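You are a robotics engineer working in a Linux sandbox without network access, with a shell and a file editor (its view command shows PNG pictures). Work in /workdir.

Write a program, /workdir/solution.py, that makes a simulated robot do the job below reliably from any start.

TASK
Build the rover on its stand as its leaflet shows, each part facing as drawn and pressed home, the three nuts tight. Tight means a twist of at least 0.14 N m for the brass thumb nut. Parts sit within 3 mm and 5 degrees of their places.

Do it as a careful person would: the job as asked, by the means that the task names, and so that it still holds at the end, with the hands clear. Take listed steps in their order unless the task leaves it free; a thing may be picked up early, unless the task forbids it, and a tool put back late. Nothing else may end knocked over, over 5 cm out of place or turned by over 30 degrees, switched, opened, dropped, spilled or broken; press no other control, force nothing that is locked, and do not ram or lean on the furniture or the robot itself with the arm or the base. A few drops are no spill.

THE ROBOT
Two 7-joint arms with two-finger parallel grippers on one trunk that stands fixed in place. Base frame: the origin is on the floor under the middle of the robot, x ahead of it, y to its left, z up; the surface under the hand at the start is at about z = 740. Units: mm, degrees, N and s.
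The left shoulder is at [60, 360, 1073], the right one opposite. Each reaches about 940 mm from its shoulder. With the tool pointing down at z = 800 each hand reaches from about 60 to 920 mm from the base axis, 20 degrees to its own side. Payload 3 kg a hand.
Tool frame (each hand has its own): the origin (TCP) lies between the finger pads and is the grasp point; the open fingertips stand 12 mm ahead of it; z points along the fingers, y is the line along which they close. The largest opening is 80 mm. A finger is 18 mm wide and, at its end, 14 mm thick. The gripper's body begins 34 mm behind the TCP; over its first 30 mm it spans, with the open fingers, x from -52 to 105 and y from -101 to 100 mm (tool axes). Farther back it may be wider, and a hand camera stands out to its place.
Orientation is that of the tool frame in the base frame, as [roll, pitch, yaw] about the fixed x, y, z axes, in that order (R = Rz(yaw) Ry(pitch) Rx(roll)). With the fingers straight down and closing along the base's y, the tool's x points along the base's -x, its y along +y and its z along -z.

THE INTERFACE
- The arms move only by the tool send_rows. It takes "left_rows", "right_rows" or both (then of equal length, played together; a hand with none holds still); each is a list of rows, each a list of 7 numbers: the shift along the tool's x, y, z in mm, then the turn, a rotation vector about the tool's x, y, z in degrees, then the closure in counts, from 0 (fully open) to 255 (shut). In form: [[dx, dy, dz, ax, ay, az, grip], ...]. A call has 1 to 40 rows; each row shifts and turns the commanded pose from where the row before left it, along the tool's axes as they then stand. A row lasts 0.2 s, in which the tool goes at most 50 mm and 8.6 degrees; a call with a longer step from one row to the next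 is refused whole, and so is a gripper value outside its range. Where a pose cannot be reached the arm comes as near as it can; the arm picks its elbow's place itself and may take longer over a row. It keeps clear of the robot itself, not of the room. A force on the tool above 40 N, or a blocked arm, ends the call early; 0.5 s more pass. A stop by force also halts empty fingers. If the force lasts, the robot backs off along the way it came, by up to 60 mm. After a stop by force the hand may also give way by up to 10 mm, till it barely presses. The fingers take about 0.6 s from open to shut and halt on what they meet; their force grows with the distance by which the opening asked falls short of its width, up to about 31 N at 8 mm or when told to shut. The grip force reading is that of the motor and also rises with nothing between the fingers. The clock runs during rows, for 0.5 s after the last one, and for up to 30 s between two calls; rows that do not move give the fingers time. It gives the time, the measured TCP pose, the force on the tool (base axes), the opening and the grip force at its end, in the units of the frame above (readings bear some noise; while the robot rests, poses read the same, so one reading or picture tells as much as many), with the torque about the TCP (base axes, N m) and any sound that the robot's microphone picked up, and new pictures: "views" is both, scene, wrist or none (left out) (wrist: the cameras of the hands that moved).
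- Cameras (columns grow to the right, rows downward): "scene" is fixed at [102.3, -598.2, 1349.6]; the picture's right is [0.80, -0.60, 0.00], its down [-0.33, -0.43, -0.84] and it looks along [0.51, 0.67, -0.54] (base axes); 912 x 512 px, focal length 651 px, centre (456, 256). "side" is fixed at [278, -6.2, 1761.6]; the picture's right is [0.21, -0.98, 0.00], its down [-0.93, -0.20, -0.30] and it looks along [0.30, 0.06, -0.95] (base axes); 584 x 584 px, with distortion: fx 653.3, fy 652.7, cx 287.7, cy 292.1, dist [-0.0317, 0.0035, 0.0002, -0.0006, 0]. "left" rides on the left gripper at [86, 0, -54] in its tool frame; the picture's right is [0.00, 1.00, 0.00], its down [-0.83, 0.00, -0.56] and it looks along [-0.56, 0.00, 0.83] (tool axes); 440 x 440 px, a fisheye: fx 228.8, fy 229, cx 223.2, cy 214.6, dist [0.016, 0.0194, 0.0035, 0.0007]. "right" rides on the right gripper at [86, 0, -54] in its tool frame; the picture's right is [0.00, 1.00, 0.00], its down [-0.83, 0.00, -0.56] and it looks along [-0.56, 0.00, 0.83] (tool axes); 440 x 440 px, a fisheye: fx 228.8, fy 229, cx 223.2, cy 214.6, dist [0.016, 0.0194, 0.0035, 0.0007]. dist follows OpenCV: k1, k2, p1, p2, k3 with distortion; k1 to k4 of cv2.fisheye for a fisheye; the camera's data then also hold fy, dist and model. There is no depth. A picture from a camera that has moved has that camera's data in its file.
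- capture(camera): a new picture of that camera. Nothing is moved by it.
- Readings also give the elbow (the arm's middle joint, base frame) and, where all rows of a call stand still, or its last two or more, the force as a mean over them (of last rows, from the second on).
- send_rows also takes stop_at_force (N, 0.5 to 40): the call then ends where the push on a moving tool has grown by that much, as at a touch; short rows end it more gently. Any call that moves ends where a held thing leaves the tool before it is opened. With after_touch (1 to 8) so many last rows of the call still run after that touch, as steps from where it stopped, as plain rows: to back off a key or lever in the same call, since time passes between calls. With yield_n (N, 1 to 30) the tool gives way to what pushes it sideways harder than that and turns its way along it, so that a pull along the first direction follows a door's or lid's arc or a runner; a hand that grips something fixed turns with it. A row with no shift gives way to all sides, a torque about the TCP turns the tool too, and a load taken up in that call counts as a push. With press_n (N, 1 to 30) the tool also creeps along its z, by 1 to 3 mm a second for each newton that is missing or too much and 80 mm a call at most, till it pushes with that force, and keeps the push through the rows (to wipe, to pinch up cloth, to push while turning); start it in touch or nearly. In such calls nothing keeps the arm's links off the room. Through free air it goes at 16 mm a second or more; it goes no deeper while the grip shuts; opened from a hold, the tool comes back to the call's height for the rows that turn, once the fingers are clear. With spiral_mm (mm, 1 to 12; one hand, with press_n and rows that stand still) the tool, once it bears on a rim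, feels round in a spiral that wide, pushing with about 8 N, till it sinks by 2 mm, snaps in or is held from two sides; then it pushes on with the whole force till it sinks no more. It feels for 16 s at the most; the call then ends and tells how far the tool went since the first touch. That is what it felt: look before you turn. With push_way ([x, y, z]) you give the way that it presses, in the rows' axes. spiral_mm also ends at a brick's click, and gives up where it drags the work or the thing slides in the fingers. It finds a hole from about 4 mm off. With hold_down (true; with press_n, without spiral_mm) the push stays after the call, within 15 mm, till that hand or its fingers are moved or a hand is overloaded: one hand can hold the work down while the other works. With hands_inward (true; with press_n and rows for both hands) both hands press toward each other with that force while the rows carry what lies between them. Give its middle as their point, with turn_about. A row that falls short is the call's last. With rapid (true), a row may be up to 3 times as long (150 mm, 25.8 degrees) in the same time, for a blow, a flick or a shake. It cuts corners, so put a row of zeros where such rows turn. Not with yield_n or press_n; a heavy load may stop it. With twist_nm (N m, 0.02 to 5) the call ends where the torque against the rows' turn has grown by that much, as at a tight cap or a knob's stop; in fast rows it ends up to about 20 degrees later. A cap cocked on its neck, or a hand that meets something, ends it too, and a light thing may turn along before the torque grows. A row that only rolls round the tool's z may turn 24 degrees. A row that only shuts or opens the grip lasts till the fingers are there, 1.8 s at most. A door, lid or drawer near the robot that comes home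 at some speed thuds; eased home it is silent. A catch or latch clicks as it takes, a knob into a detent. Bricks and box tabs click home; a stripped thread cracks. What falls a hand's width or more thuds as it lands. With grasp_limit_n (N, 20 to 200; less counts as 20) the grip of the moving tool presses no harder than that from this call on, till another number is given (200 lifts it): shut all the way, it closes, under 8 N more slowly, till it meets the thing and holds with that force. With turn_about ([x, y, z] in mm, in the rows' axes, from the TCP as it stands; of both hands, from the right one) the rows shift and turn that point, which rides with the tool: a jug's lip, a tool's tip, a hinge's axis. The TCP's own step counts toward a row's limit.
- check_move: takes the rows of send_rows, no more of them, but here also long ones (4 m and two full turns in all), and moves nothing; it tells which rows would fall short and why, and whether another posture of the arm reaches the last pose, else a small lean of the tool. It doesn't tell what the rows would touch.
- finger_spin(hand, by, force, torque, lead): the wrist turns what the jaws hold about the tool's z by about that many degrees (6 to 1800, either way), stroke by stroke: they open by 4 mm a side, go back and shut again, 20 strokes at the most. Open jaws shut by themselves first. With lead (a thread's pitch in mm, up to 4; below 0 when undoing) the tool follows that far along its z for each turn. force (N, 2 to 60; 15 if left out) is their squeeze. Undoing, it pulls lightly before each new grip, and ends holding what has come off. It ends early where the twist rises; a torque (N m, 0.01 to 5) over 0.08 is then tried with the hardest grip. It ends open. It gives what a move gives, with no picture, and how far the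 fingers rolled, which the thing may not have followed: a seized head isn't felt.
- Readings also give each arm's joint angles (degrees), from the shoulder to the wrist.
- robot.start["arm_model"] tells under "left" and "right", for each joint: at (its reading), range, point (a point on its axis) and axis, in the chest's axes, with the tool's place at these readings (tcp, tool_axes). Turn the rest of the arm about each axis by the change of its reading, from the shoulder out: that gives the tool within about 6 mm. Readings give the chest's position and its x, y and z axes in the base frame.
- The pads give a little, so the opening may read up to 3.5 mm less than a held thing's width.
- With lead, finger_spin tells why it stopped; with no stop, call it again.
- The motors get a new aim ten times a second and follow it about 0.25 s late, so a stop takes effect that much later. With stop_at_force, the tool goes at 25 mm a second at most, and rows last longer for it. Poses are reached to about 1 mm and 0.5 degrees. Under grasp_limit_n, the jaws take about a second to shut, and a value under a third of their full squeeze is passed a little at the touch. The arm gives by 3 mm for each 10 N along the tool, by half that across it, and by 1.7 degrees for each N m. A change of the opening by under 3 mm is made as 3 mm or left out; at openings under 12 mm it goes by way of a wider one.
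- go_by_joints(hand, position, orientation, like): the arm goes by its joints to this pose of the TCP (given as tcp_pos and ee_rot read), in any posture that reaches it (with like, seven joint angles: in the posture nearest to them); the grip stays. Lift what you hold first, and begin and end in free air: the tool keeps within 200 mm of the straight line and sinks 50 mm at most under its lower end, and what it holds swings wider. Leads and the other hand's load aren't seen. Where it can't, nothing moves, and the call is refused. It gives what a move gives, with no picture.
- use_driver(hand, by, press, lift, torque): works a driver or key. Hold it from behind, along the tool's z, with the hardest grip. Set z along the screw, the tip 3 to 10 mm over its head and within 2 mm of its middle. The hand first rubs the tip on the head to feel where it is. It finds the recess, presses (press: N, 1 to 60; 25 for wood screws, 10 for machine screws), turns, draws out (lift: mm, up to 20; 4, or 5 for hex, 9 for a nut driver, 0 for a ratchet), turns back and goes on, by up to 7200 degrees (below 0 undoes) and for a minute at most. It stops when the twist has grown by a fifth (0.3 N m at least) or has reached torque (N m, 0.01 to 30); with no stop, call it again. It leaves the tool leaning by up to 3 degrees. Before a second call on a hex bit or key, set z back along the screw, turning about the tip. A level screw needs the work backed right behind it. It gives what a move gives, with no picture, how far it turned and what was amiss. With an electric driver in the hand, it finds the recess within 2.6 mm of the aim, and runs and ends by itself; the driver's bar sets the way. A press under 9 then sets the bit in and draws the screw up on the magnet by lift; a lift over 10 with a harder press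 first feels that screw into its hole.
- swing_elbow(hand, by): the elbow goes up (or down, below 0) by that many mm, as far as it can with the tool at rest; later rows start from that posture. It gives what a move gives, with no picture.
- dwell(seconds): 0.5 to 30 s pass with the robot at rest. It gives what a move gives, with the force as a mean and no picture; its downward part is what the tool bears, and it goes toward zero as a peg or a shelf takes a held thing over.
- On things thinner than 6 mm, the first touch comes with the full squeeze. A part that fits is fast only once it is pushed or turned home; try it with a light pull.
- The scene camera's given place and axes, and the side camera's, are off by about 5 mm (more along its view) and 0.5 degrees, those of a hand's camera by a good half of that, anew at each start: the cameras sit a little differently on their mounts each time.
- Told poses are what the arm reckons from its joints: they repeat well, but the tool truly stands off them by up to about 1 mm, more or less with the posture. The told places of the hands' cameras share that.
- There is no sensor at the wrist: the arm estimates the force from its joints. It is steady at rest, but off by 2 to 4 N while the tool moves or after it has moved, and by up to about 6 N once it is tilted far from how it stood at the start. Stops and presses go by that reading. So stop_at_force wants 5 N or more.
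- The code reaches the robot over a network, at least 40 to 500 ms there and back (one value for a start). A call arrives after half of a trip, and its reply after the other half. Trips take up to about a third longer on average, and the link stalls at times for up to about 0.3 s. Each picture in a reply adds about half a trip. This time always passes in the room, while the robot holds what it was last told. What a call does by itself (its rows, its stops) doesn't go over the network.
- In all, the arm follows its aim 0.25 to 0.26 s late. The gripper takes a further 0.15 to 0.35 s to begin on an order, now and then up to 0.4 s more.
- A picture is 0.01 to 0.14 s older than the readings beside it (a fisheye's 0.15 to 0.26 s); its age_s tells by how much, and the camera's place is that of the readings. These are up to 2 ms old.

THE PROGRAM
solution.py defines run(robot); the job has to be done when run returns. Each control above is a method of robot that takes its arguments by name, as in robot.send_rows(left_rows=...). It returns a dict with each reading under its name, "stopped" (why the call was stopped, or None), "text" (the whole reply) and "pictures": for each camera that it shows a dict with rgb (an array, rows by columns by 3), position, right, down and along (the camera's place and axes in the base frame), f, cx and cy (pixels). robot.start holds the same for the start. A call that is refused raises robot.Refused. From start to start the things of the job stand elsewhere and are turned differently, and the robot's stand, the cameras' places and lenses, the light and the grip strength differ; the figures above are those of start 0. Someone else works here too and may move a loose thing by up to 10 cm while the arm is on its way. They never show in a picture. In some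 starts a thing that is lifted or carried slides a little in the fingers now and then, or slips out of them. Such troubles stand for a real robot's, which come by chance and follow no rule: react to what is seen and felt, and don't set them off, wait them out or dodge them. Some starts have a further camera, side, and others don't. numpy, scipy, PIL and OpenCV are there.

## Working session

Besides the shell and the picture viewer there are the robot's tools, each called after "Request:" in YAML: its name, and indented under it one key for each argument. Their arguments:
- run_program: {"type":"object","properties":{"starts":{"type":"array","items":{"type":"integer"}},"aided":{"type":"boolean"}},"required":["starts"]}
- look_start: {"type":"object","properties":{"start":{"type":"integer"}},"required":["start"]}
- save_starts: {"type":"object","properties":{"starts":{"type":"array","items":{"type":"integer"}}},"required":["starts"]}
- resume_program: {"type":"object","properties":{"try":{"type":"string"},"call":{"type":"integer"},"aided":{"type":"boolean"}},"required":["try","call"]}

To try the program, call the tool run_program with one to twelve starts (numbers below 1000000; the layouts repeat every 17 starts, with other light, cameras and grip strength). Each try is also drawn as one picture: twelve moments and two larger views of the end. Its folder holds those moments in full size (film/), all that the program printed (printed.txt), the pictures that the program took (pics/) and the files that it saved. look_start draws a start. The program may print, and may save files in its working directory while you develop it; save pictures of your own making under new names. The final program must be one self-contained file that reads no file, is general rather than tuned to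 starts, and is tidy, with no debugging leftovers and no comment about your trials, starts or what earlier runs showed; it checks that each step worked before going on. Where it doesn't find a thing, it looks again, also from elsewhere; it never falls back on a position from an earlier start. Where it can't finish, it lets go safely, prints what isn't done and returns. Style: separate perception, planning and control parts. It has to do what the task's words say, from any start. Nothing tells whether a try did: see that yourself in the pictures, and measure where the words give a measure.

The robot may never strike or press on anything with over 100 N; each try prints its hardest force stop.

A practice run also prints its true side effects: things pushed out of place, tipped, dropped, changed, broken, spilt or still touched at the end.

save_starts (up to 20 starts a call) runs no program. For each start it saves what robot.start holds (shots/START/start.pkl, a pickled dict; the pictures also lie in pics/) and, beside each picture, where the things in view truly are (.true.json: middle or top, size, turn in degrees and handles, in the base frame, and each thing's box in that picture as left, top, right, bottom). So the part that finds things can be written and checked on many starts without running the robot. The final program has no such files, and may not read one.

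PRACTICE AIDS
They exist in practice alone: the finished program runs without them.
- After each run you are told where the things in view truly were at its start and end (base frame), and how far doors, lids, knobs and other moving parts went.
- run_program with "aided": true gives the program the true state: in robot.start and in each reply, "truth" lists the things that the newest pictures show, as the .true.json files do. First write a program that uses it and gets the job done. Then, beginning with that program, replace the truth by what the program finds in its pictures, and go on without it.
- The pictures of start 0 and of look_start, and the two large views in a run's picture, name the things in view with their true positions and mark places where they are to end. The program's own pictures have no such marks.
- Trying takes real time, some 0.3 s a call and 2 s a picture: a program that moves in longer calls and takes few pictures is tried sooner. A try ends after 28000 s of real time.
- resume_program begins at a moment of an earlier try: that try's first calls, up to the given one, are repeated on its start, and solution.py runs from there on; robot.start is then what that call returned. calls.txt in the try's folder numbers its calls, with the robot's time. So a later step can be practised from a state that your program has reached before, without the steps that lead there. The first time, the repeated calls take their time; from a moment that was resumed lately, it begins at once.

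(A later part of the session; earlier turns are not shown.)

```bash
cd /workdir; ls; ls src dev; cat /tmp/bash_jobs.1000/e874351cd88d/stdout /tmp/bash_jobs.1000/e874351cd88d/stderr; ls /tmp/bash_jobs.1000/e874351cd88d; ps aux | grep python | head; wc -l src/*
```

```text
dev
old
pics
runs
shots
solution.py
src
src_011
src_012
start0
dev:
__pycache__
ba0.py
build.py
cal0.npy
cal8.pkl
camlib.py
chassis.pkl
chassis2.pkl
chassis3.pkl
colours.pkl
ctl0.py
ctl1.py
ed.py
fit2.py
fit3.py
fit4.py
fit_chassis.py
fit_parts.py
lay.py
layouts.pkl
lg.sh
lib.py
logview.py
mont.py
names.py
o1.py
o2.py
rl.py
shapes0.py
t_b2.py
t_bench.py
t_bias.py
t_cal.py
t_cal2.py
t_cls.py
t_col.py
t_dbg.py
t_find.py
t_gap.py
t_gap2.py
t_out.py
t_pick.py
t_plan.py
t_res.py
t_right.py
t_seat.py
t_seat2.py
t_slide.py
t_st2.py
t_stock.py
t_w.py
true8_12.pkl
true8_13.pkl
true8_14.pkl
true8_2.pkl
true8_22.pkl
true8_4.pkl
true8_7.pkl
true8_8.pkl
true8_9.pkl
vw.py
x_edge.py
x_probe.py

src:
a_geometry.py
b_shapes.py
c_render.py
d_fit.py
e_find.py
e_work.py
f_plan.py
g_arm.py
h_job.py
z_dev.py
pid
stderr
stdout
waiter
agent     7239  0.0  0.0   4320  2584 ?        S    16:32   0:00 grep python
   112 src/a_geometry.py
   278 src/b_shapes.py
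   208 src/c_render.py
   161 src/d_fit.py
   253 src/e_find.py
   159 src/e_work.py
   371 src/f_plan.py
   154 src/g_arm.py
   476 src/h_job.py
    22 src/z_dev.py
  2194 total
```

```bash
cd /workdir; kill -- -7208; cat src/a_geometry.py src/b_shapes.py
```

```text
import contextlib
import functools
import itertools
import math

import cv2
import numpy as np
from scipy.ndimage import maximum_filter1d, minimum_filter1d
from scipy.spatial import ConvexHull
from scipy.spatial.transform import Rotation

# ----------------------------------------------------------------------------
# Geometry.  A pose is a 4 x 4 matrix; lengths are in mm, angles in degrees.
# ----------------------------------------------------------------------------

UP = np.array([0.0, 0.0, 1.0])


def shift(x=0.0, y=0.0, z=0.0):
    pose = np.eye(4)
    pose[:3, 3] = x, y, z
    return pose


def turn(x=0.0, y=0.0, z=0.0):
    """The pose that turns by a rotation vector."""
    pose = np.eye(4)
    pose[:3, :3] = cv2.Rodrigues(np.radians([float(x), float(y), float(z)]))[0]
    return pose


def nudge(step):
    """The pose for six numbers: a shift and a rotation vector."""
    pose = turn(*step[3:6])
    pose[:3, 3] = step[:3]
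    return pose


def six(pose):
    """The inverse of nudge."""
    return np.r_[pose[:3, 3], Rotation.from_matrix(pose[:3, :3]).as_rotvec(degrees=True)]


def inverse(pose):
    out = np.eye(4)
    out[:3, :3] = pose[:3, :3].T
    out[:3, 3] = -pose[:3, 3] @ pose[:3, :3]
    return out


def carry(pose, points):
    return np.asarray(points, float) @ pose[:3, :3].T + pose[:3, 3]


def placed(pose, position):
    """The same orientation at another position."""
    out = pose.copy()
    out[:3, 3] = position
    return out


def moved(pose, vector):
    return placed(pose, pose[:3, 3] + vector)


def raised(pose, height):
    return moved(pose, height * UP)


def spun(pose, point, angle):
    """A pose turned about the upright line through a point."""
    return shift(*point) @ turn(z=angle) @ shift(*-np.asarray(point)) @ pose


def apart(a, b):
    """The distance and the angle between two poses."""
    way = six(inverse(a) @ b)
    return length(way[:3]), length(way[3:])


def heading(vector):
    return math.degrees(math.atan2(vector[1], vector[0]))


def wrap(angle):
    return (angle + 180.0) % 360.0 - 180.0


def length(vector):
    return float(np.linalg.norm(vector))


def dot(a, b):
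    """The scalar product along the last axis, which is kept."""
    return (a * b).sum(-1, keepdims=True)


def unit(vectors):
    return vectors / np.sqrt(dot(vectors, vectors) + 1e-18)


def across(vectors, axis):
    """What is left of vectors without their share along a unit axis."""
    return vectors - dot(vectors, axis) * axis


def angle_between(a, b):
    return np.degrees(np.arccos(np.clip(dot(unit(a), unit(b))[..., 0], -1, 1)))


def first(pair):
    return pair[0]
# ----------------------------------------------------------------------------
# The kit.  Shapes are lists of solids.  A part's frame has its origin in the
# middle of its underside and the axes of the rover: x to the rear, z up.
# ----------------------------------------------------------------------------

# Colours as multiples of the colour of the bench.
COLOURS = dict(
    bench=(1, 1, 1), vague=(1, 1, 1), plate=(1.15, .98, 1.08), tab=(1.35, 1.12, 1.2), black=(.33, .28, .32),
    white=(1.5, 1.28, 1.36), yellow=(1.62, 1.14, .35), blue=(.48, .68, 1.28), red=(1.15, .33, .31), orange=(1.65, .75, .33),
    green=(.62, 1.02, .56), board=(.33, .65, .49), teal=(.27, .65, .72), purple=(.72, .42, .87), brass=(1.25, .85, .32),
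    steel=(1.08, .94, 1), finger=(1.1, .98, 1.1), hole=(.36, .32, .32))
MATERIALS = list(COLOURS)
VAGUE = MATERIALS.index("vague")


class Solid:
    """A box, or a cylinder along its own z."""

    def __init__(self, material, pose, half, round_=False):
        self.material, self.pose, self.half, self.round = MATERIALS.index(material), pose, np.array(half, float), round_


def about(middle, size):
    return middle - size / 2, middle + size / 2


def box(material, x, y, z):
    low, high = np.sort([x, y, z]).T
    return Solid(material, shift(*(low + high) / 2), (high - low) / 2)


def rod(material, radius, x, y, z):
    """A cylinder along that one of x, y, z which is given as a span."""
    axis = [isinstance(value, tuple) for value in (x, y, z)].index(True)
    pose = shift(np.mean(x), np.mean(y), np.mean(z)) @ (turn(y=90), turn(x=90), turn())[axis]
    return Solid(material, pose, (radius, radius, np.ptp((x, y, z)[axis]) / 2), True)


def socket(material, x, y, inner, wall, z):
    return ([box(material, about(x + s * (inner[0] + wall) / 2, wall), about(y, inner[1] + 2 * wall), z) for s in (-1, 1)]
            + [box(material, about(x, inner[0]), about(y + s * (inner[1] + wall) / 2, wall), z) for s in (-1, 1)])


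def slab(material, x, y, z):
    """A plate whose rounded corners are left out of any comparison."""
    return [box(material, x, y, z)] + [rod("vague", 2.5, a, b, (z[0], z[1] + 0.1))
                                       for a in (x[0] + 1, x[1] - 1) for b in (y[0] + 1, y[1] - 1)]


STUDS = ((58, 0), (-24, 41), (-24, -41))
STUD_TOP = 37.8
BENCH_TOP = 740.0
CHASSIS_HEIGHT = 30.0
CRADLE_HEIGHT = 31.0


def chassis_shape():
    shape = slab("plate", (-80, 80), (-51, 51), (-3, 0)) + socket("black", -69, 0, (10.7, 22.8), 2.6, (0, 6.2))
    for x in (-40, -8):
        shape += [box("black", about(x, 20.7), about(0, 52.7), (0, 2.1)), box("white", about(x + 1, 3), about(12, 6), (0, 2.3)),
                  box("white", about(x, 8), about(-12, 2), (0, 2.3)), box("white", about(x, 2), about(-12, 8), (0, 2.3))]
        for s, colour in ((1, "black"), (-1, "red")):
            shape.append(box(colour, about(x, 13.7), about(s * 27.3, 3.2), (0, 12.7)))
            shape += [box("black", about(x + t * 9, 2.9), about(s * 17.5, 6.7), (0, 9.2)) for t in (-1, 1)]
    for s, colour in ((1, "yellow"), (-1, "blue")):
        shape += socket(colour, 44, s * 38, (64.3, 19.4), 3.4, (0, 5.2))
    return shape + [rod("steel", 2.7, x, y, (0, STUD_TOP)) for x, y in STUDS]


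def stand_shape():
    """The stand has the frame of a chassis that sits in the middle of it."""
    shape = [box("tab", about(82.5, 4.6), about(0, 40), (-25, 2.6)), box("tab", (-100, 100), about(0, 111.4), (-28, -25))]
    for s in (-1, 1):
        shape.append(box("tab", about(-82.5, 4.6), about(s * 32, 24), (-25, 2.6)))
        shape += [box("tab", about(x, 20), about(s * 53.8, 4.6), (-25, 2.6)) for x in (-55, 15)]
    return shape


def battery_shape():
    return [rod("green", 7, 0, (-10.8, 25), 7), rod("red", 7, 0, (-23.8, -10.8), 7),
            rod("steel", 2.3, 0, (-25, -23.8), 7), rod("steel", 5, 0, (25, 25.2), 7)]


def motor_shape(colour, side):
    can = rod("steel", 1, (-28.5, -12), 0, 11)
    can.half[:2] = 9.5, 8.5
    return [box(colour, (-4, 32), about(0, 19), (0, 22)), box(colour, (-12, -4), about(0, 18.5), (0, 20)), can,
            box("black", (-32, -28.5), about(0, 15), about(11, 20)),
            rod("tab", 3.6, 20.2, (side * 9, side * 16.3), 12), rod("tab", 2.3, 20.2, (side * 16.3, side * 27.5), 12)]


def bumper_shape():
    return [box("orange", about(0, 13.6), about(0, 55.6), (7.6, 17)), box("black", about(0, 10), about(0, 22), (0, 7.6)),
            box("orange", (-13.9, -11.4), about(0, 75.3), (8.5, 16.8))] + [
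                rod("steel", 2.3, (-11.4, -6.8), y, 12.3) for y in (-20, 20)]


def sleeve_shape():
    return [rod("white", 7.1, 0, 0, (0, 28)), rod("hole", 3.2, 0, 0, (-0.1, 28.1))]


def deck_shape():
    shape = slab("board", (-56, 56), (-50, 50), (0, 2.2)) + socket("teal", -44, 0, (10, 22.1), 3.3, (2.2, 8.5))
    shape += socket("red", 12, 33, (22.1, 10), 3.3, (2.2, 8.5)) + socket("purple", 12, -33, (22.1, 10), 3.3, (2.2, 8.5))
    shape += [box("black", about(-3.8, 20), about(0, 20), (2.2, 20.3)), box("black", about(20, 12), about(0, 12), (2.2, 3.7))]
    return shape + [rod("plate", 3.4, x - 16, y, (-0.05, 2.25)) for x, y in STUDS]


def nut_shape():
    return [rod("brass", 10.8, 0, 0, (5.3, 15.5)), rod("brass", 6.9, 0, 0, (0, 5.3))]


def module_shape(colour, can, post):
    return [box(colour, about(0, 33.7), about(0, 21.8), (7.4, 10)), box("black", about(0, 22), about(0, 10), (0, 7.4)),
            box("steel", about(can[0], can[1]), about(0, can[2]), (10, can[3])), rod("black", post[1], post[0], 0, (10, post[2]))]


def sensor_shape():
    shape = [box("teal", (4.4, 7), about(0, 43.4), (7.6, 28)), box("black", about(1.4, 10), about(0, 22), (0, 7.6))]
    for y in (-13.1, 13.1):
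        shape += [rod("steel", 7.8, (-6.4, 4.4), y, 18.3), rod("hole", 6.5, (-6.5, -6.4), y, 18.3)]
    return shape


def wheel_shape():
    """The wheel's origin is its centre; the hub faces -y."""
    return [rod("black", 27.8, 0, about(0, 17.6), 0), rod("white", 20.8, 0, about(0, 18), 0),
            rod("orange", 7, 0, (-9.8, 0), 0), rod("hole", 1.2, 0, (0, 9.1), 0)]


def cradle_shape():
    """The cradle has the frame of the wheel that stands in it."""
    return [box("plate", (-36, 36), (-14, 14), (-31, -28))] + [
        box("plate", (s * 15, s * 24), (-14, 14), (-28, -21)) for s in (-1, 1)]


def finger_shape(width):
    shape = []
    for s in (-1, 1):
        near, pad, back = s * width / 2, s * (width / 2 + 8.5), s * (width / 2 + 14)
        shape += [box("black", (-9, 9), (near, pad), (-6, 12)), box("finger", (-9, 9), (pad, back), (-6, 12)),
                  Solid("finger", shift(0, near + s * 16, -13) @ turn(x=s * 30), (10, 3.5, 10)),
                  box("finger", (-10.5, 10.5), (near + s * 13, near + s * 25), (-36, -22))]
    return shape


HAND = [box("finger", (-16, 16), (-95, 95), (-38, -34)), box("finger", (-19.5, 19.5), (-100, 100), (-58, -38)),
        box("finger", (-26, 26), (-104, 104), (-110, -58)), box("black", (-52, 26), (-18, 18), (-85, -47)),
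        box("black", (68, 105), (-15, 15), (-74, -37)), box("black", (28, 86), (-10, 10), (-100, -58)),
        box("finger", (-55, 55), (-55, 55), (-260, -100))]
SHAPES = {
    "chassis": chassis_shape(), "stand": stand_shape(), "battery": battery_shape(), "bumper": bumper_shape(), "sleeve": sleeve_shape(),
    "yellow motor": motor_shape("yellow", 1), "blue motor": motor_shape("blue", -1), "deck": deck_shape(),
    "nut": nut_shape(), "sensor": sensor_shape(), "wheel": wheel_shape(), "cradle": cradle_shape(),
    "cradled wheel": wheel_shape() + cradle_shape(),
    "radio": module_shape("purple", (-3.5, 16.6, 17.6, 18), (12, 2.1, 39.5)),
    "driver": module_shape("red", (-4.5, 15, 18, 20.2), (10.5, 4.3, 20.2))}
ROUND = {"battery": 1, "wheel": 1, "sleeve": 2, "nut": 2}


def stands_on_end(kind, pose):
    """Whether a part looks the same when it is turned about the upright."""
    return kind in ROUND and abs(pose[2, ROUND[kind]]) > 0.99


def surface(shape, spacing):
    """Points all over a shape."""
    clouds = []
    for solid in shape:
        if solid.material != VAGUE:
            axes = [np.linspace(-1, 1, int(2 * half / spacing) + 2) for half in solid.half]
            points = np.vstack([np.stack(np.meshgrid(*axes[:k], (-1, 1), *axes[k + 1:]), -1).reshape(-1, 3) for k in range(3)])
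            if solid.round:
                points[:, :2] *= (np.abs(points[:, :2]).max(1) / (np.hypot(points[:, 0], points[:, 1]) + 1e-9))[:, None]
            clouds.append(carry(solid.pose, points * solid.half))
    return np.vstack(clouds).astype(np.float32)


@functools.lru_cache(maxsize=None)
def cloud(kind, spacing):
    return surface(SHAPES[kind], spacing)


def centre_of_mass(kind):
    solids = [solid for solid in SHAPES[kind] if solid.material != VAGUE]
    return np.average([solid.pose[:3, 3] for solid in solids], 0, [solid.half.prod() for solid in solids])


@functools.lru_cache(maxsize=None)
def hull(kind):
    return ConvexHull(cloud(kind, 1.5) - centre_of_mass(kind))


def poise(kind, pose):
    """How high a part's centre of mass lies above its lowest point."""
    return -(hull(kind).points[hull(kind).vertices] @ pose[2, :3]).min()


def grounded(kind, pose):
    """A part's pose, raised or lowered till it touches the bench."""
    return raised(pose, BENCH_TOP + poise(kind, pose) - carry(pose, centre_of_mass(kind))[2])


def leaning(kind, pose):
    """The angle by which a part is off the upright."""
    return abs(angle_between(pose[:3, 1], UP) - 90) if ROUND.get(kind) == 1 else angle_between(pose[:3, 2], UP)


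def has_fallen(kind, pose):
    return leaning(kind, pose) > 8 or apart(grounded(kind, pose), pose)[0] > 4


@functools.lru_cache(maxsize=None)
def rests(kind):
    """The different poses in which a part can lie on the bench, the upright one first."""
    def look(pose):
        if kind not in ROUND:
            return pose[2, :3]
        return abs(pose[2, 2]) if kind == "sleeve" else pose[2, ROUND[kind]]

    tips = [turn(z=yaw) @ turn(x=5) @ turn(z=-yaw) for yaw in range(0, 360, 30)]
    faces = [turn(*Rotation.align_vectors(-UP, face[:3])[0].as_rotvec(degrees=True)) for face in hull(kind).equations]
    found = [np.eye(4)]
    for pose in sorted(faces, key=lambda pose: poise(kind, pose)):
        if all(length(look(pose) - look(other)) > 0.2 for other in found):
            if min(poise(kind, tip @ pose) for tip in tips) > poise(kind, pose) - 0.1:
                found.append(pose)
    return [grounded(kind, pose) for pose in found]


def comes_to_rest(kind, axis, lean):
    """The lean about a level axis that a part ends in when it is let go at some lean."""
    for way in 2, -2:
        while poise(kind, turn(*axis * (lean + way))) < poise(kind, turn(*axis * lean)) - 0.002:
            lean += way
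    return lean


class Step:
    """One part of the leaflet: its seat in the chassis's frame, and the way that it goes in.

    It can first touch at the distance entry from its seat; nearer than inside it has found its socket."""

    def __init__(self, name, kind, seat, entry, inside, snaps=False, way=(0, 0, -1)):
        self.name, self.kind, self.seat, self.entry, self.inside = name, kind, seat, entry, inside
        self.snaps, self.way = snaps, np.array(way, float)


STUD_NAMES = "rear", "left", "right"
STEPS = [
    Step("front battery", "battery", shift(-40, 0, 2.1), 11, 5.5, True),
    Step("rear battery", "battery", shift(-8, 0, 2.1), 11, 5.5, True),
    Step("bumper", "bumper", shift(-68.5, 0, 0.3), 6.5, 3.8, True),
    Step("yellow motor", "yellow motor", shift(44, 38, 0), 5.5, 3.2, True),
    Step("blue motor", "blue motor", shift(44, -38, 0), 5.5, 3.2, True),
    *(Step(name + " sleeve", "sleeve", shift(*stud), STUD_TOP, 1.5) for name, stud in zip(STUD_NAMES, STUDS)),
    Step("deck", "deck", shift(16, 0, 28), 10, 2.2),
    *(Step(name + " nut", "nut", shift(*stud, 30.2), 8, 8) for name, stud in zip(STUD_NAMES, STUDS)),
    Step("sensor", "sensor", shift(-29.4, 0, 30.6), 6.5, 3.8, True),
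    Step("driver module", "driver", shift(28, 33, 30.6), 6.5, 3.8, True),
    Step("radio module", "radio", shift(28, -33, 30.6), 6.5, 3.8, True),
    Step("left wheel", "wheel", shift(64, 62.5, 11.5) @ turn(z=180), 12, 6, True, (0, -1, 0)),
    Step("right wheel", "wheel", shift(64, -62.5, 11.5), 12, 6, True, (0, 1, 0))]

# Where the fingers may hold each part: the middle of the pinch, the yaw of the tool, the width between the fingers,
# and how far the fingertips may reach past the middle, best first.
PINCHES = {
    "battery": [((0, 0, 7), 90, 14, (3.5, 2.3, 1.2))],
    "bumper": [((1.5, 0, 12.3), 0, 55.6, (5, 3)), ((-3.55, 0, 12.3), 90, 20.7, (5, 3))],
    "yellow motor": [((2, 0, 14), 0, 19, (6, 3.5))],
    "blue motor": [((2, 0, 14), 0, 19, (6, 3.5))],
    "sleeve": [((0, 0, 20), 0, 14.2, (6, 3))],
    "deck": [((-3.8, 0, 14), 90, 20, (5.5, 3.5)), ((-3.8, 0, 14), 0, 20, (4, 2))],
    "nut": [((0, 0, 10.4), 0, 21.6, (2.8, 1.5, 0))],
    "sensor": [((0.3, 0, 19), 90, 13.4, (5.5, 3)), ((5.7, 0, 23), 0, 43.4, (4, 2))],
    **dict.fromkeys(("driver", "radio"), [((x, 0, 8.7), yaw, width, (4.5, 2.5))
                                          for x, yaw, width in ((0, 90, 33.7), (3.5, 0, 21.8), (7, 0, 21.8))]),
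    "wheel": [((0, -2, 0), 90, 55.6, (6.5, 4)), ((0, -5, 0), 90, 55.6, (5, 2.5))]}
```

```bash
cd /workdir; cat src/f_plan.py; cat dev/t_right.py
```

```text
# ----------------------------------------------------------------------------
# Planning: what an arm can reach, where there is room, how to hold a part
# ----------------------------------------------------------------------------


def tool_pose(position, yaw, tilt=0.0):
    """Fingers down, the camera on the side that yaw names; a tilt above 0 points the fingers toward that side."""
    return shift(*position) @ turn(z=yaw) @ turn(x=180) @ turn(y=tilt)


def yaw_and_lean(pose):
    """A tool's orientation as a yaw with the fingers down, followed by a lean about a level axis."""
    lean = unit(np.cross(-UP, pose[:3, 2])) * angle_between(-UP, pose[:3, 2])
    return heading((turn(*-lean) @ pose)[:3, 0]), lean


class Linkage:
    """The posture of an arm with its elbow up."""

    UPPER, FORE, CRANK, WRIST, FLANGE = 326.6, 392.8, 12.1, 88.0, 207.0

    def __init__(self, start, side):
        chest = np.array(start["chest axes"]).T
        self.sense = 1 if side == "right" else -1
        self.shoulder = np.array(start["chest position"]) + chest @ start["arm_model"][side]["point"][0]

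    def posture(self, poses):
        """The wrist's distance from the shoulder, its bend, its twist about the forearm, and the last joint's angle."""
        axis = poses[..., :3, 2]
        flange = poses[..., :3, 3] - self.FLANGE * axis - self.shoulder
        forearm = unit(across(flange, UP)) - 0.3 * UP
        for _ in range(3):
            outward = unit(across(forearm, axis))
            span = flange - self.WRIST * outward
            stretch, along = np.sqrt(dot(span, span)), unit(span)
            cosine = (self.FORE ** 2 + stretch ** 2 - self.UPPER ** 2) / (2 * self.FORE * stretch)
            dip, below = np.arccos(np.minimum(cosine, 1)) + math.radians(self.CRANK), unit(across(-UP, along))
            forearm = along * np.cos(dip) + below * np.sin(dip)
        twist = angle_between(across(axis, forearm), below * np.cos(dip) - along * np.sin(dip))
        roll = self.sense * np.degrees(np.arctan2(dot(poses[..., :3, 1], outward), -dot(poses[..., :3, 0], outward)))
        return stretch[..., 0], angle_between(forearm, axis), twist, wrap(roll[..., 0] + 50) - 50

    def strain(self, poses):
        """Near 0 for an easy pose, more toward the limits, infinite beyond them."""
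        stretch, bend, twist, roll = self.posture(poses)
        flange = poses[..., :3, 3] - self.FLANGE * poses[..., :3, 2] - self.shoulder
        inward = self.sense * np.degrees(np.arctan2(flange[..., 1], flange[..., 0]))
        within = (285 < stretch) & (stretch < 714) & (bend > 12) & (twist < 70) & (-198 < roll) & (roll < 95) & (inward < 56)
        over = (stretch - 686) / 14, (340 - stretch) / 40, (28 - bend) / 12, (twist - 40) / 25, (abs(roll + 50) - 120) / 25, (inward - 45) / 6
        return np.where(within, sum(np.maximum(value, 0) ** 2 for value in over) + abs(roll + 20) / 600, math.inf)

    def sweep(self, start, goal, roll):
        """Poses from start to goal that turn the wrist, which stands at roll, the way round that it can go."""
        (yaw, lean), (goal_yaw, goal_lean) = yaw_and_lean(start), yaw_and_lean(goal)
        swing = wrap(heading(goal[:3, 3] - self.shoulder) - heading(start[:3, 3] - self.shoulder))
        expected = swing - self.sense * (self.posture(goal)[3] - roll)
        change = expected + wrap(goal_yaw - yaw - expected)
        count = math.ceil(max(apart(start, goal)[0] / 44, math.hypot(change, length(goal_lean - lean)) / 8.0, 1))
        poses = []
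        for share in np.linspace(0, 1, count + 1)[1:]:
            pose = turn(*(lean + share * (goal_lean - lean))) @ tool_pose((0, 0, 0), yaw + share * change)
            poses.append(placed(pose, start[:3, 3] + share * (goal[:3, 3] - start[:3, 3])))
        return poses

    def vantages(self, point, yaw, tilt, ahead):
        """Poses that have a point some way ahead of the fingers, leaning no more than the reach asks, the best first."""
        outward = unit(across(point - self.shoulder, UP))
        upright = tool_pose((0, 0, 0), heading(outward) + yaw, tilt) @ shift(-20, 0, -ahead)
        leans = np.arange(-12, 43, 6)
        poses = np.array([shift(*point) @ turn(*np.cross(outward, UP) * lean) @ upright for lean in leans])
        costs = self.strain(poses) + abs(leans) / 20
        return [poses[n] for n in np.argsort(costs) if costs[n] < math.inf]


HAND_POINTS = np.vstack([surface(HAND[:-1], 7), surface(HAND[-1:], 18)])


def finger_points(width):
    return surface(finger_shape(width), 3)


class Relief:
    """The height of everything on the bench, as it is and widened by some margins."""

    MARGINS = 0, 1.5, 4, 10

    def __init__(self, bench, scene):
        self.bench, self.size = bench, len(bench.leaflets) * bench.STEP
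        heights = BENCH_TOP + cv2.resize(bench.leaflets, (self.size, self.size), interpolation=cv2.INTER_NEAREST)
        for kind, pose in scene:
            points = carry(pose, cloud(kind, 0.7))
            np.maximum.at(heights, self.cells(points), points[:, 2].astype(np.float32))
        discs = [cv2.getStructuringElement(cv2.MORPH_ELLIPSE, (2 * int(margin) + 1,) * 2) for margin in self.MARGINS]
        self.layers = [cv2.dilate(heights, disc) for disc in discs]
        self.clutter = BENCH_TOP + cv2.resize(bench.clutter, (self.size, self.size), interpolation=cv2.INTER_NEAREST)

    def cells(self, points):
        return tuple(np.clip(points[:, :2] - self.bench.middle + self.bench.REACH + 0.5, 0, self.size - 1).astype(int).T)

    def room(self, points, above):
        """The widest margin that some points keep, beside things and up to above over them; -1 where they touch."""
        cells = self.cells(points)
        for margin, layer in zip(self.MARGINS[::-1], self.layers[::-1]):
            if (points[:, 2] - layer[cells]).min() > min(margin + 0.3, above):
                return margin
        return -1

    def in_clutter(self, points):
        return bool((points[:, 2] < self.clutter[self.cells(points)]).any())

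    def hand_cost(self, tool):
        points = carry(tool, HAND_POINTS)
        return {10: 0, 4: 1.0, 1.5: 4.0}.get(self.room(points, 10), math.inf) + self.in_clutter(points)

    def finger_cost(self, tool, width):
        points = carry(tool, finger_points(round(2 * width) / 2))
        cost = {10: 0, 4: 0.1, 1.5: 0.8, 0: 0.8}.get(self.room(points, 1.2), math.inf) + self.in_clutter(points)
        return cost + 1.2 * np.clip(3.2 - (points[:, 2] - self.layers[1][self.cells(points)]).min(), 0, 2)

    def has_room_for(self, kind, pose):
        points = carry(pose, cloud(kind, 4))
        return self.room(points + 11 * UP, 10) == 10 and not self.in_clutter(points + UP)

    def free_spots(self):
        """Bare places in front of the stand, the roomiest first."""
        taken = np.maximum(self.layers[0], self.clutter) > BENCH_TOP + 0.5
        space = cv2.distanceTransform((~taken).astype(np.uint8), cv2.DIST_L2, 3)
        spots = grid(self.bench.middle, 240, BENCH_TOP, 10).reshape(-1, 3)
        handy = np.r_[self.bench.middle - (170, 0), BENCH_TOP]
        merit = np.minimum(space[self.cells(spots)], 70) - 0.06 * np.linalg.norm(spots - handy, axis=1)
        chosen = []
        for spot in spots[np.argsort(-merit)][:500]:
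            if all(length(spot - other) > 55 for other in chosen):
                chosen.append(spot)
        return chosen[:8]


class Grasp:
    """A pose of the tool in a part's frame.  A rough one may shift the part as it closes: it is good for carrying only."""

    def __init__(self, pose, width, cost=0.0, tilt=0, rough=False):
        self.pose, self.width, self.cost, self.tilt, self.rough = pose, width, cost, tilt, rough


@functools.lru_cache(maxsize=None)
def grasps(kind, skews=(0,)):
    """The ways to hold a part from above without touching it elsewhere, the plainest first."""
    found = []
    flips, skews = ((0,), (0,)) if ROUND.get(kind) == 2 else ((0, 180), skews)
    tilts = 0, 6, -6, 12, -12, 18, -18, 24, -24, 30, 38, 46
    for rank, (middle, yaw, width, bites) in enumerate(PINCHES[kind]):
        for flip, skew, tilt, (depth, bite) in itertools.product(flips, skews, tilts, enumerate(bites)):
            pose = tool_pose(middle, yaw + flip + skew, tilt) @ shift(z=bite - 12)
            x, y, z = carry(inverse(pose), cloud(kind, 1.5)).T
            between = (abs(x) < 10) & (abs(y) < width / 2 + 22) & (z < 12.8)
            met, aside = y[between], x[between]
            squares_up = skew * (aside[met.argmin()] - aside[met.argmax()]) > 0
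            fits = squares_up and np.ptp(met) < width + 14 if skew else abs(met).max() < width / 2 + 0.8
            if fits and not ((abs(x) < 30) & (z < -31)).any():
                cost = 0.8 * rank + 0.5 * depth + 0.6 * (tilt / 20) ** 2 + abs(tilt) / 100 + bool(skew) + abs(skew) / 15
                pose, span = (pose @ shift(y=(met.min() + met.max()) / 2), np.ptp(met)) if skew else (pose, width)
                found.append(Grasp(pose, span, cost, tilt, bool(skew)))
    return sorted(found, key=price)


@functools.lru_cache(maxsize=None)
def grasps_all_round(kind):
    """The ways to pinch a part along its x or its y, from whatever side, where the pads meet it opposite each other."""
    found, yaws = [], {1: (90, 270), 2: (0,)}.get(ROUND.get(kind), (0, 90, 180, 270))
    for yaw, tilt, aside, bite in itertools.product(yaws, range(-180, 180, 6), (0, 5, -5), (7, 4, 1, -2)):
        pose = tool_pose(centre_of_mass(kind), yaw, tilt) @ shift(aside, 0, bite - 12)
        x, y, z = carry(inverse(pose), cloud(kind, 1.5)).T
        between, on_pad = (abs(x) < 10) & (z < 13), (abs(x) < 8) & (abs(z - 3) < 8)
        if on_pad.any() and np.ptp(y[between]) < 75.5:
            ends = y[between].min(), y[between].max()
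            touches = [np.c_[x, z][on_pad & (abs(y - end) < 0.3)] for end in ends]
            if all(len(touch) for touch in touches):
                low, high = np.maximum(*(touch.min(0) for touch in touches)), np.minimum(*(touch.max(0) for touch in touches))
                if (high - low).min() > -1.5 and (high - low).max() > 4:
                    cost = 12 / (high - low).max() + length((low + high) / 2 - (-aside, 12 - bite)) / 10 + (7 - bite) / 6
                    found.append(Grasp(pose @ shift(y=np.mean(ends)), np.ptp(ends), cost, tilt, True))
    return sorted(found, key=price)


def lookalikes(kind, pose, step=15):
    """The poses in which a part looks the same."""
    if kind not in ROUND:
        return pose[None]
    step = step if abs(pose[2, ROUND[kind]]) > 0.9 else 6
    poses = np.array([pose @ turn(*np.eye(3)[ROUND[kind]] * angle) for angle in range(0, 360, step)])
    reversible = kind == "sleeve" and leaning(kind, pose) > 45
    return np.vstack([poses, poses @ shift(z=28) @ turn(x=180)]) if reversible else poses


class Hold:
    """One end of a transfer: the part's pose, the tool's pose and how far the fingers open there."""

    def __init__(self, cost, part=None, tool=None, opening=None):
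        self.cost, self.part, self.tool, self.opening = cost, part, tool, opening


class Transfer:
    def __init__(self, cost, side=None, grasp=None, pick=None, place=None):
        self.cost, self.side, self.grasp, self.pick, self.place = cost, side, grasp, pick, place


class Stroke:
    """A way to turn a nut: the tool's pose about the nut's axis goes clockwise from the angle start by arc."""

    def __init__(self, cost, side=None, grasp=None, start=None, arc=None):
        self.cost, self.side, self.grasp, self.start, self.arc = cost, side, grasp, start, arc


def price(option):
    return option.cost


class Planner:
    """Plans among the things of a relief.  Gaps and offsets come with what speaks against them."""

    LOOK_HEIGHT = 60
    PICK_GAPS = (16, 0), (10, 0.4), (6, 1.2), (4, 2.5)
    RELEASE_GAPS = (4.5, 0), (2.5, 0.3)
    OFFSETS = (0, 0), (9, 1.5), (-9, 1.5), (17, 2.2), (-17, 2.2), (24, 3), (-24, 3), (27, 3), (-27, 3)
    SKEWS = 0, 15, -15, 30, -30, 45, -45

    def __init__(self, linkages, relief, shunned=()):
        self.linkages, self.relief, self.shunned = linkages, relief, shunned

    def hold(self, side, grasp, parts, gaps, ways=(), offsets=OFFSETS[:1], limit=math.inf):
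        """The best of some poses of a part for a grasp.  ways gives the further poses that the tool has to take.

        With an offset the hand stands to one side, and the closing fingers draw the part to their middle."""
        options = []
        for offset, dislike in offsets:
            tools = np.array([way @ parts @ grasp.pose @ shift(y=offset) for way in (np.eye(4), *ways)])
            slant, down = abs(tools[0, :, 2, 1]), -tools[0, :, 2, 2]
            strain = self.linkages[side].strain(np.concatenate([tools, shift(z=self.LOOK_HEIGHT) @ tools[-1:]])).max(0)
            costs = np.where((down > (0.4 if grasp.rough else 0.55)) & (slant < (0.1 if offset else 0.6)), dislike + strain + 4 * slant ** 2, math.inf)
            options += [(costs[n], parts[n], tools[:, n], grasp.width + 2 * abs(offset)) for n in np.flatnonzero(costs < limit)]
        best = Hold(math.inf)
        for cost, part, tools, span in sorted(options, key=first):
            if cost >= limit:
                break
            cost += max(self.relief.hand_cost(tool) for tool in tools)
            cost += sum(3 for pose in self.shunned if max(apart(pose, tools[0])) < 14)
            for gap, dislike in gaps:
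                if cost + dislike < limit and span + gap < 80:
                    total = cost + dislike + max(self.relief.finger_cost(tool, span + gap) for tool in tools)
                    if total < limit:
                        best, limit = Hold(total, part, tools[0], span + gap), total
        return best

    def pick(self, side, kind, grasp, starts, limit):
        offsets = self.OFFSETS[:1 if kind == "wheel" else None]
        return self.hold(side, grasp, starts, self.PICK_GAPS, (), offsets, limit)

    def transfer(self, kind, start, goal, ways=(), limit=math.inf):
        """The best way to take a part straight from its start to its goal."""
        best = Transfer(math.inf)
        starts, goals = lookalikes(kind, start), lookalikes(kind, goal)
        for grasp, side in itertools.product(grasps(kind), self.linkages):
            if grasp.cost < limit:
                place = self.hold(side, grasp, goals, self.RELEASE_GAPS, ways, limit=limit - grasp.cost)
                if place.cost < math.inf:
                    pick = self.pick(side, kind, grasp, starts, limit - grasp.cost - place.cost)
                    if pick.cost < math.inf:
                        best = Transfer(grasp.cost + place.cost + pick.cost, side, grasp, pick, place)
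                        limit = best.cost - 0.2
        return best

    def stops(self, kind):
        """Poses in which a part can be set down on the bench, spot by spot."""
        yaws = (0,) if ROUND.get(kind) == 2 else range(0, 360, 45)
        for spot in self.relief.free_spots():
            poses = [shift(*spot[:2]) @ turn(z=yaw) @ rests(kind)[0] for yaw in yaws]
            yield [pose for pose in poses if self.relief.has_room_for(kind, pose)]

    def picks(self, kind, start, limit=math.inf):
        """The best ways just to lift a part, as transfers without a place."""
        picks, starts, fallen = [], lookalikes(kind, start, 5), has_fallen(kind, start)
        for grasp, side in itertools.product(grasps_all_round(kind) if fallen else grasps(kind, self.SKEWS), self.linkages):
            if grasp.cost < limit:
                pick = self.pick(side, kind, grasp, starts, limit - grasp.cost)
                if pick.cost < math.inf:
                    picks.append(Transfer(grasp.cost + pick.cost, side, grasp, pick))
                    limit = min(limit, picks[-1].cost + (8 if fallen else 2.5))
        return sorted(picks, key=price)[:None if fallen else 12]

    def righting(self, kind, picks):
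        """The transfer, among some picks, that leaves a fallen part as near to upright as can be at a free spot."""
        @functools.lru_cache(maxsize=None)
        def release(axis, lean):
            """The part as it is let go at a lean, and what speaks against the way that it will then lie."""
            ends = [min(abs(comes_to_rest(kind, np.array(axis), lean + slip)), 180) for slip in (-4, 4)]
            return grounded(kind, turn(*np.array(axis) * lean)), np.mean([5 * (end > 8) + end / 12 for end in ends]) + abs(lean) / 12

        options, best, spots = [], Transfer(math.inf), self.relief.free_spots()[:4]
        for leg, lean in itertools.product(picks, range(-132, 133, 6)):
            if -42 < leg.grasp.tilt + lean < 67:
                part, dislike = release(tuple(leg.grasp.pose[:3, 1].round()), lean)
                options.append((leg.cost + dislike, leg, part))
        for cost, leg, part in sorted(options, key=first):
            if cost >= best.cost - 0.2:
                break
            lowest = carry(part @ leg.grasp.pose, np.vstack([HAND_POINTS, finger_points(40)]))[:, 2].min() - BENCH_TOP
            if lowest > 2 and cost + 4 * (lowest < 4.3) < best.cost - 0.2:
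                parts = [shift(*spot[:2]) @ turn(z=yaw) @ part for spot in spots for yaw in range(0, 360, 30)]
                parts = np.array([pose for pose in parts if self.relief.has_room_for(kind, pose)]).reshape(-1, 4, 4)
                place = self.hold(leg.side, leg.grasp, parts, ((79.9 - leg.grasp.width, 0), (12, 1.5)), limit=best.cost - cost)
                if place.cost < math.inf:
                    best = Transfer(cost + place.cost, leg.side, leg.grasp, leg.pick, place)
        return best

    def relay(self, kind, start, goal, ways=(), limit=math.inf):
        """The first of two transfers that take a part to its goal by way of a free spot.  Its cost is that of both."""
        best, picks = Transfer(math.inf), self.picks(kind, start, limit)
        for count, stops in enumerate(self.stops(kind) if picks else ()):
            for stop in stops:
                second = self.transfer(kind, stop, goal, ways, limit - picks[0].cost).cost
                for leg in picks:
                    cost = leg.cost + second
                    if cost < limit:
                        place = self.hold(leg.side, leg.grasp, lookalikes(kind, stop), self.PICK_GAPS, limit=limit - cost)
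                        if place.cost < math.inf:
                            best = Transfer(cost + place.cost, leg.side, leg.grasp, leg.pick, place)
                            limit = best.cost - 0.2
            if best.cost < picks[0].cost + 2 + 1.5 * count:
                break
        return best

    def stroke(self, centre):
        """The best way to turn the nut that sits at a centre."""
        best, angles = Stroke(math.inf), np.arange(0, 360, 10)
        spins = np.array([shift(*centre) @ turn(z=angle) for angle in angles])
        for grasp, (side, linkage) in itertools.product(grasps("nut"), self.linkages.items()):
            tools = spins @ grasp.pose
            strains = linkage.strain(tools)
            if grasp.cost + 300 / min(270, 10 * (strains < 3).sum() + 1) < best.cost:
                costs = [strain + self.relief.hand_cost(tool) + self.relief.finger_cost(tool, grasp.width + 6)
                         if strain < 3 else math.inf for strain, tool in zip(strains, tools)]
                for start in range(len(angles)):
                    worst = np.maximum.accumulate(np.take(costs, start - np.arange(28), mode="wrap"))
                    totals = grasp.cost + worst[1:] + 300 / angles[1:28]
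                    if totals.min() < best.cost:
                        best = Stroke(totals.min(), side, grasp, angles[start], angles[1 + totals.argmin()])
        return best

    def route(self, side, start, goal, roll, points):
        """Legs, each a list of poses, that lead from start to goal and keep some points of the tool clear of everything."""
        best, linkage, floor = (math.inf, None), self.linkages[side], min(start[2, 3], goal[2, 3])
        detours = itertools.product((0, 80, 170), (0, 20, 45, 75, 110, 150, 200))
        for back, rise in sorted(detours, key=lambda detour: 2 * detour[0] + detour[1]):
            corners = [raised(pose, max(0.0, floor + rise - pose[2, 3])) for pose in (start, goal)]
            corners[1:1] = [moved(pose, (-min(back, max(0.0, pose[0, 3] - 480)), 0, 0)) for pose in corners if back]
            legs, middle = [[pose] for pose in corners + [goal]], len(corners) // 2
            legs[middle] = linkage.sweep(corners[middle - 1], corners[middle], roll)
            poses = sum(legs[:-1], [])
            faults = sum(strain == math.inf and apart(start, pose)[0] > 5 for pose, strain in zip(poses, linkage.strain(np.array(poses))))
            fine = (a @ nudge(six(inverse(a) @ b) * share) for a, b in zip(poses, poses[1:])
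                    for share in np.linspace(0, 1, 3 + int(apart(a, b)[0] / 12))[1:])
            for pose in itertools.chain(poses[:1], fine):
                if faults >= best[0]:
                    break
                faults += {10: 0, 4: 3, 1.5: 10}.get(self.relief.room(carry(pose, points) - 4 * UP, 10), 100)
            best = min(best, (faults, legs), key=first)
            if not faults:
                break
        log('route faults', best[0], 'back', back, 'rise', rise) if best[0] else 0  #dev
        return best[1]
exec(open('/workdir/dev/t_plan.py').read().split('for st in [int')[0])
print([(k,len(grasps(k,Planner.SKEWS)),sorted({round(heading(g.pose[:3,1])) for g in grasps(k,Planner.SKEWS) if g.tilt==0})) for k in ('bumper','yellow motor','driver','sensor','battery')])
rng=np.random.default_rng(int(sys.argv[1]))
def settle3(kind,pose):
    R=placed(pose,(0,0,0))
    for it in range(400):
        o=[turn(z=y)@turn(x=1.5)@turn(z=-y)@R for y in range(0,360,20)]; b=min(o,key=lambda p:poise(kind,p))
        if poise(kind,b)>poise(kind,R)-1e-3: break
        R=b
    c=carry(pose,centre_of_mass(kind)); R=moved(R,c-carry(R,centre_of_mass(kind))); return grounded(kind,R)
for kind in sys.argv[2:] or PINCHES:
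    t=time.time(); print(kind,len(grasps_all_round(kind)),f'{time.time()-t:.1f}s')
    for rest in rests(kind)[1:]:
        st=int(rng.choice([0,1,3,5,6,10,11,15,16])); C,T,B,fixed=world(st); T=[x for x in T if rng.random()<.6]
        R0=Relief(B,fixed+T)
        while True:
            p=shift(C[0,3]+rng.uniform(-200,100),C[1,3]+rng.uniform(-280,280))@turn(z=rng.uniform(0,360))@rest
            if R0.room(carry(p,cloud(kind,4))+5*UP,1)>=4: break
        out=f'  up {rest[2,:3].round(1)} at {p[:2,3].round()}:'; t=time.time()
        for n in range(6):
            picks=Planner(LK,Relief(B,fixed+T+[(kind,p)])).picks(kind,p)
            tr=Planner(LK,R0).righting(kind,picks)
            if tr.cost==math.inf: out+=f' NONE({len(picks)})'; break
            p=settle3(kind,tr.place.part)
            out+=f' [{tr.cost:.0f} w{tr.grasp.width:.0f} {angle_between(tr.pick.tool[:3,2],-UP):.0f}/{angle_between(tr.place.tool[:3,2],-UP):.0f} {leaning(kind,tr.place.part):.0f}>{leaning(kind,p):.0f}]'
            if not has_fallen(kind,p): break
        print(out,f'{(time.time()-t)/(n+1):.1f}s')
```

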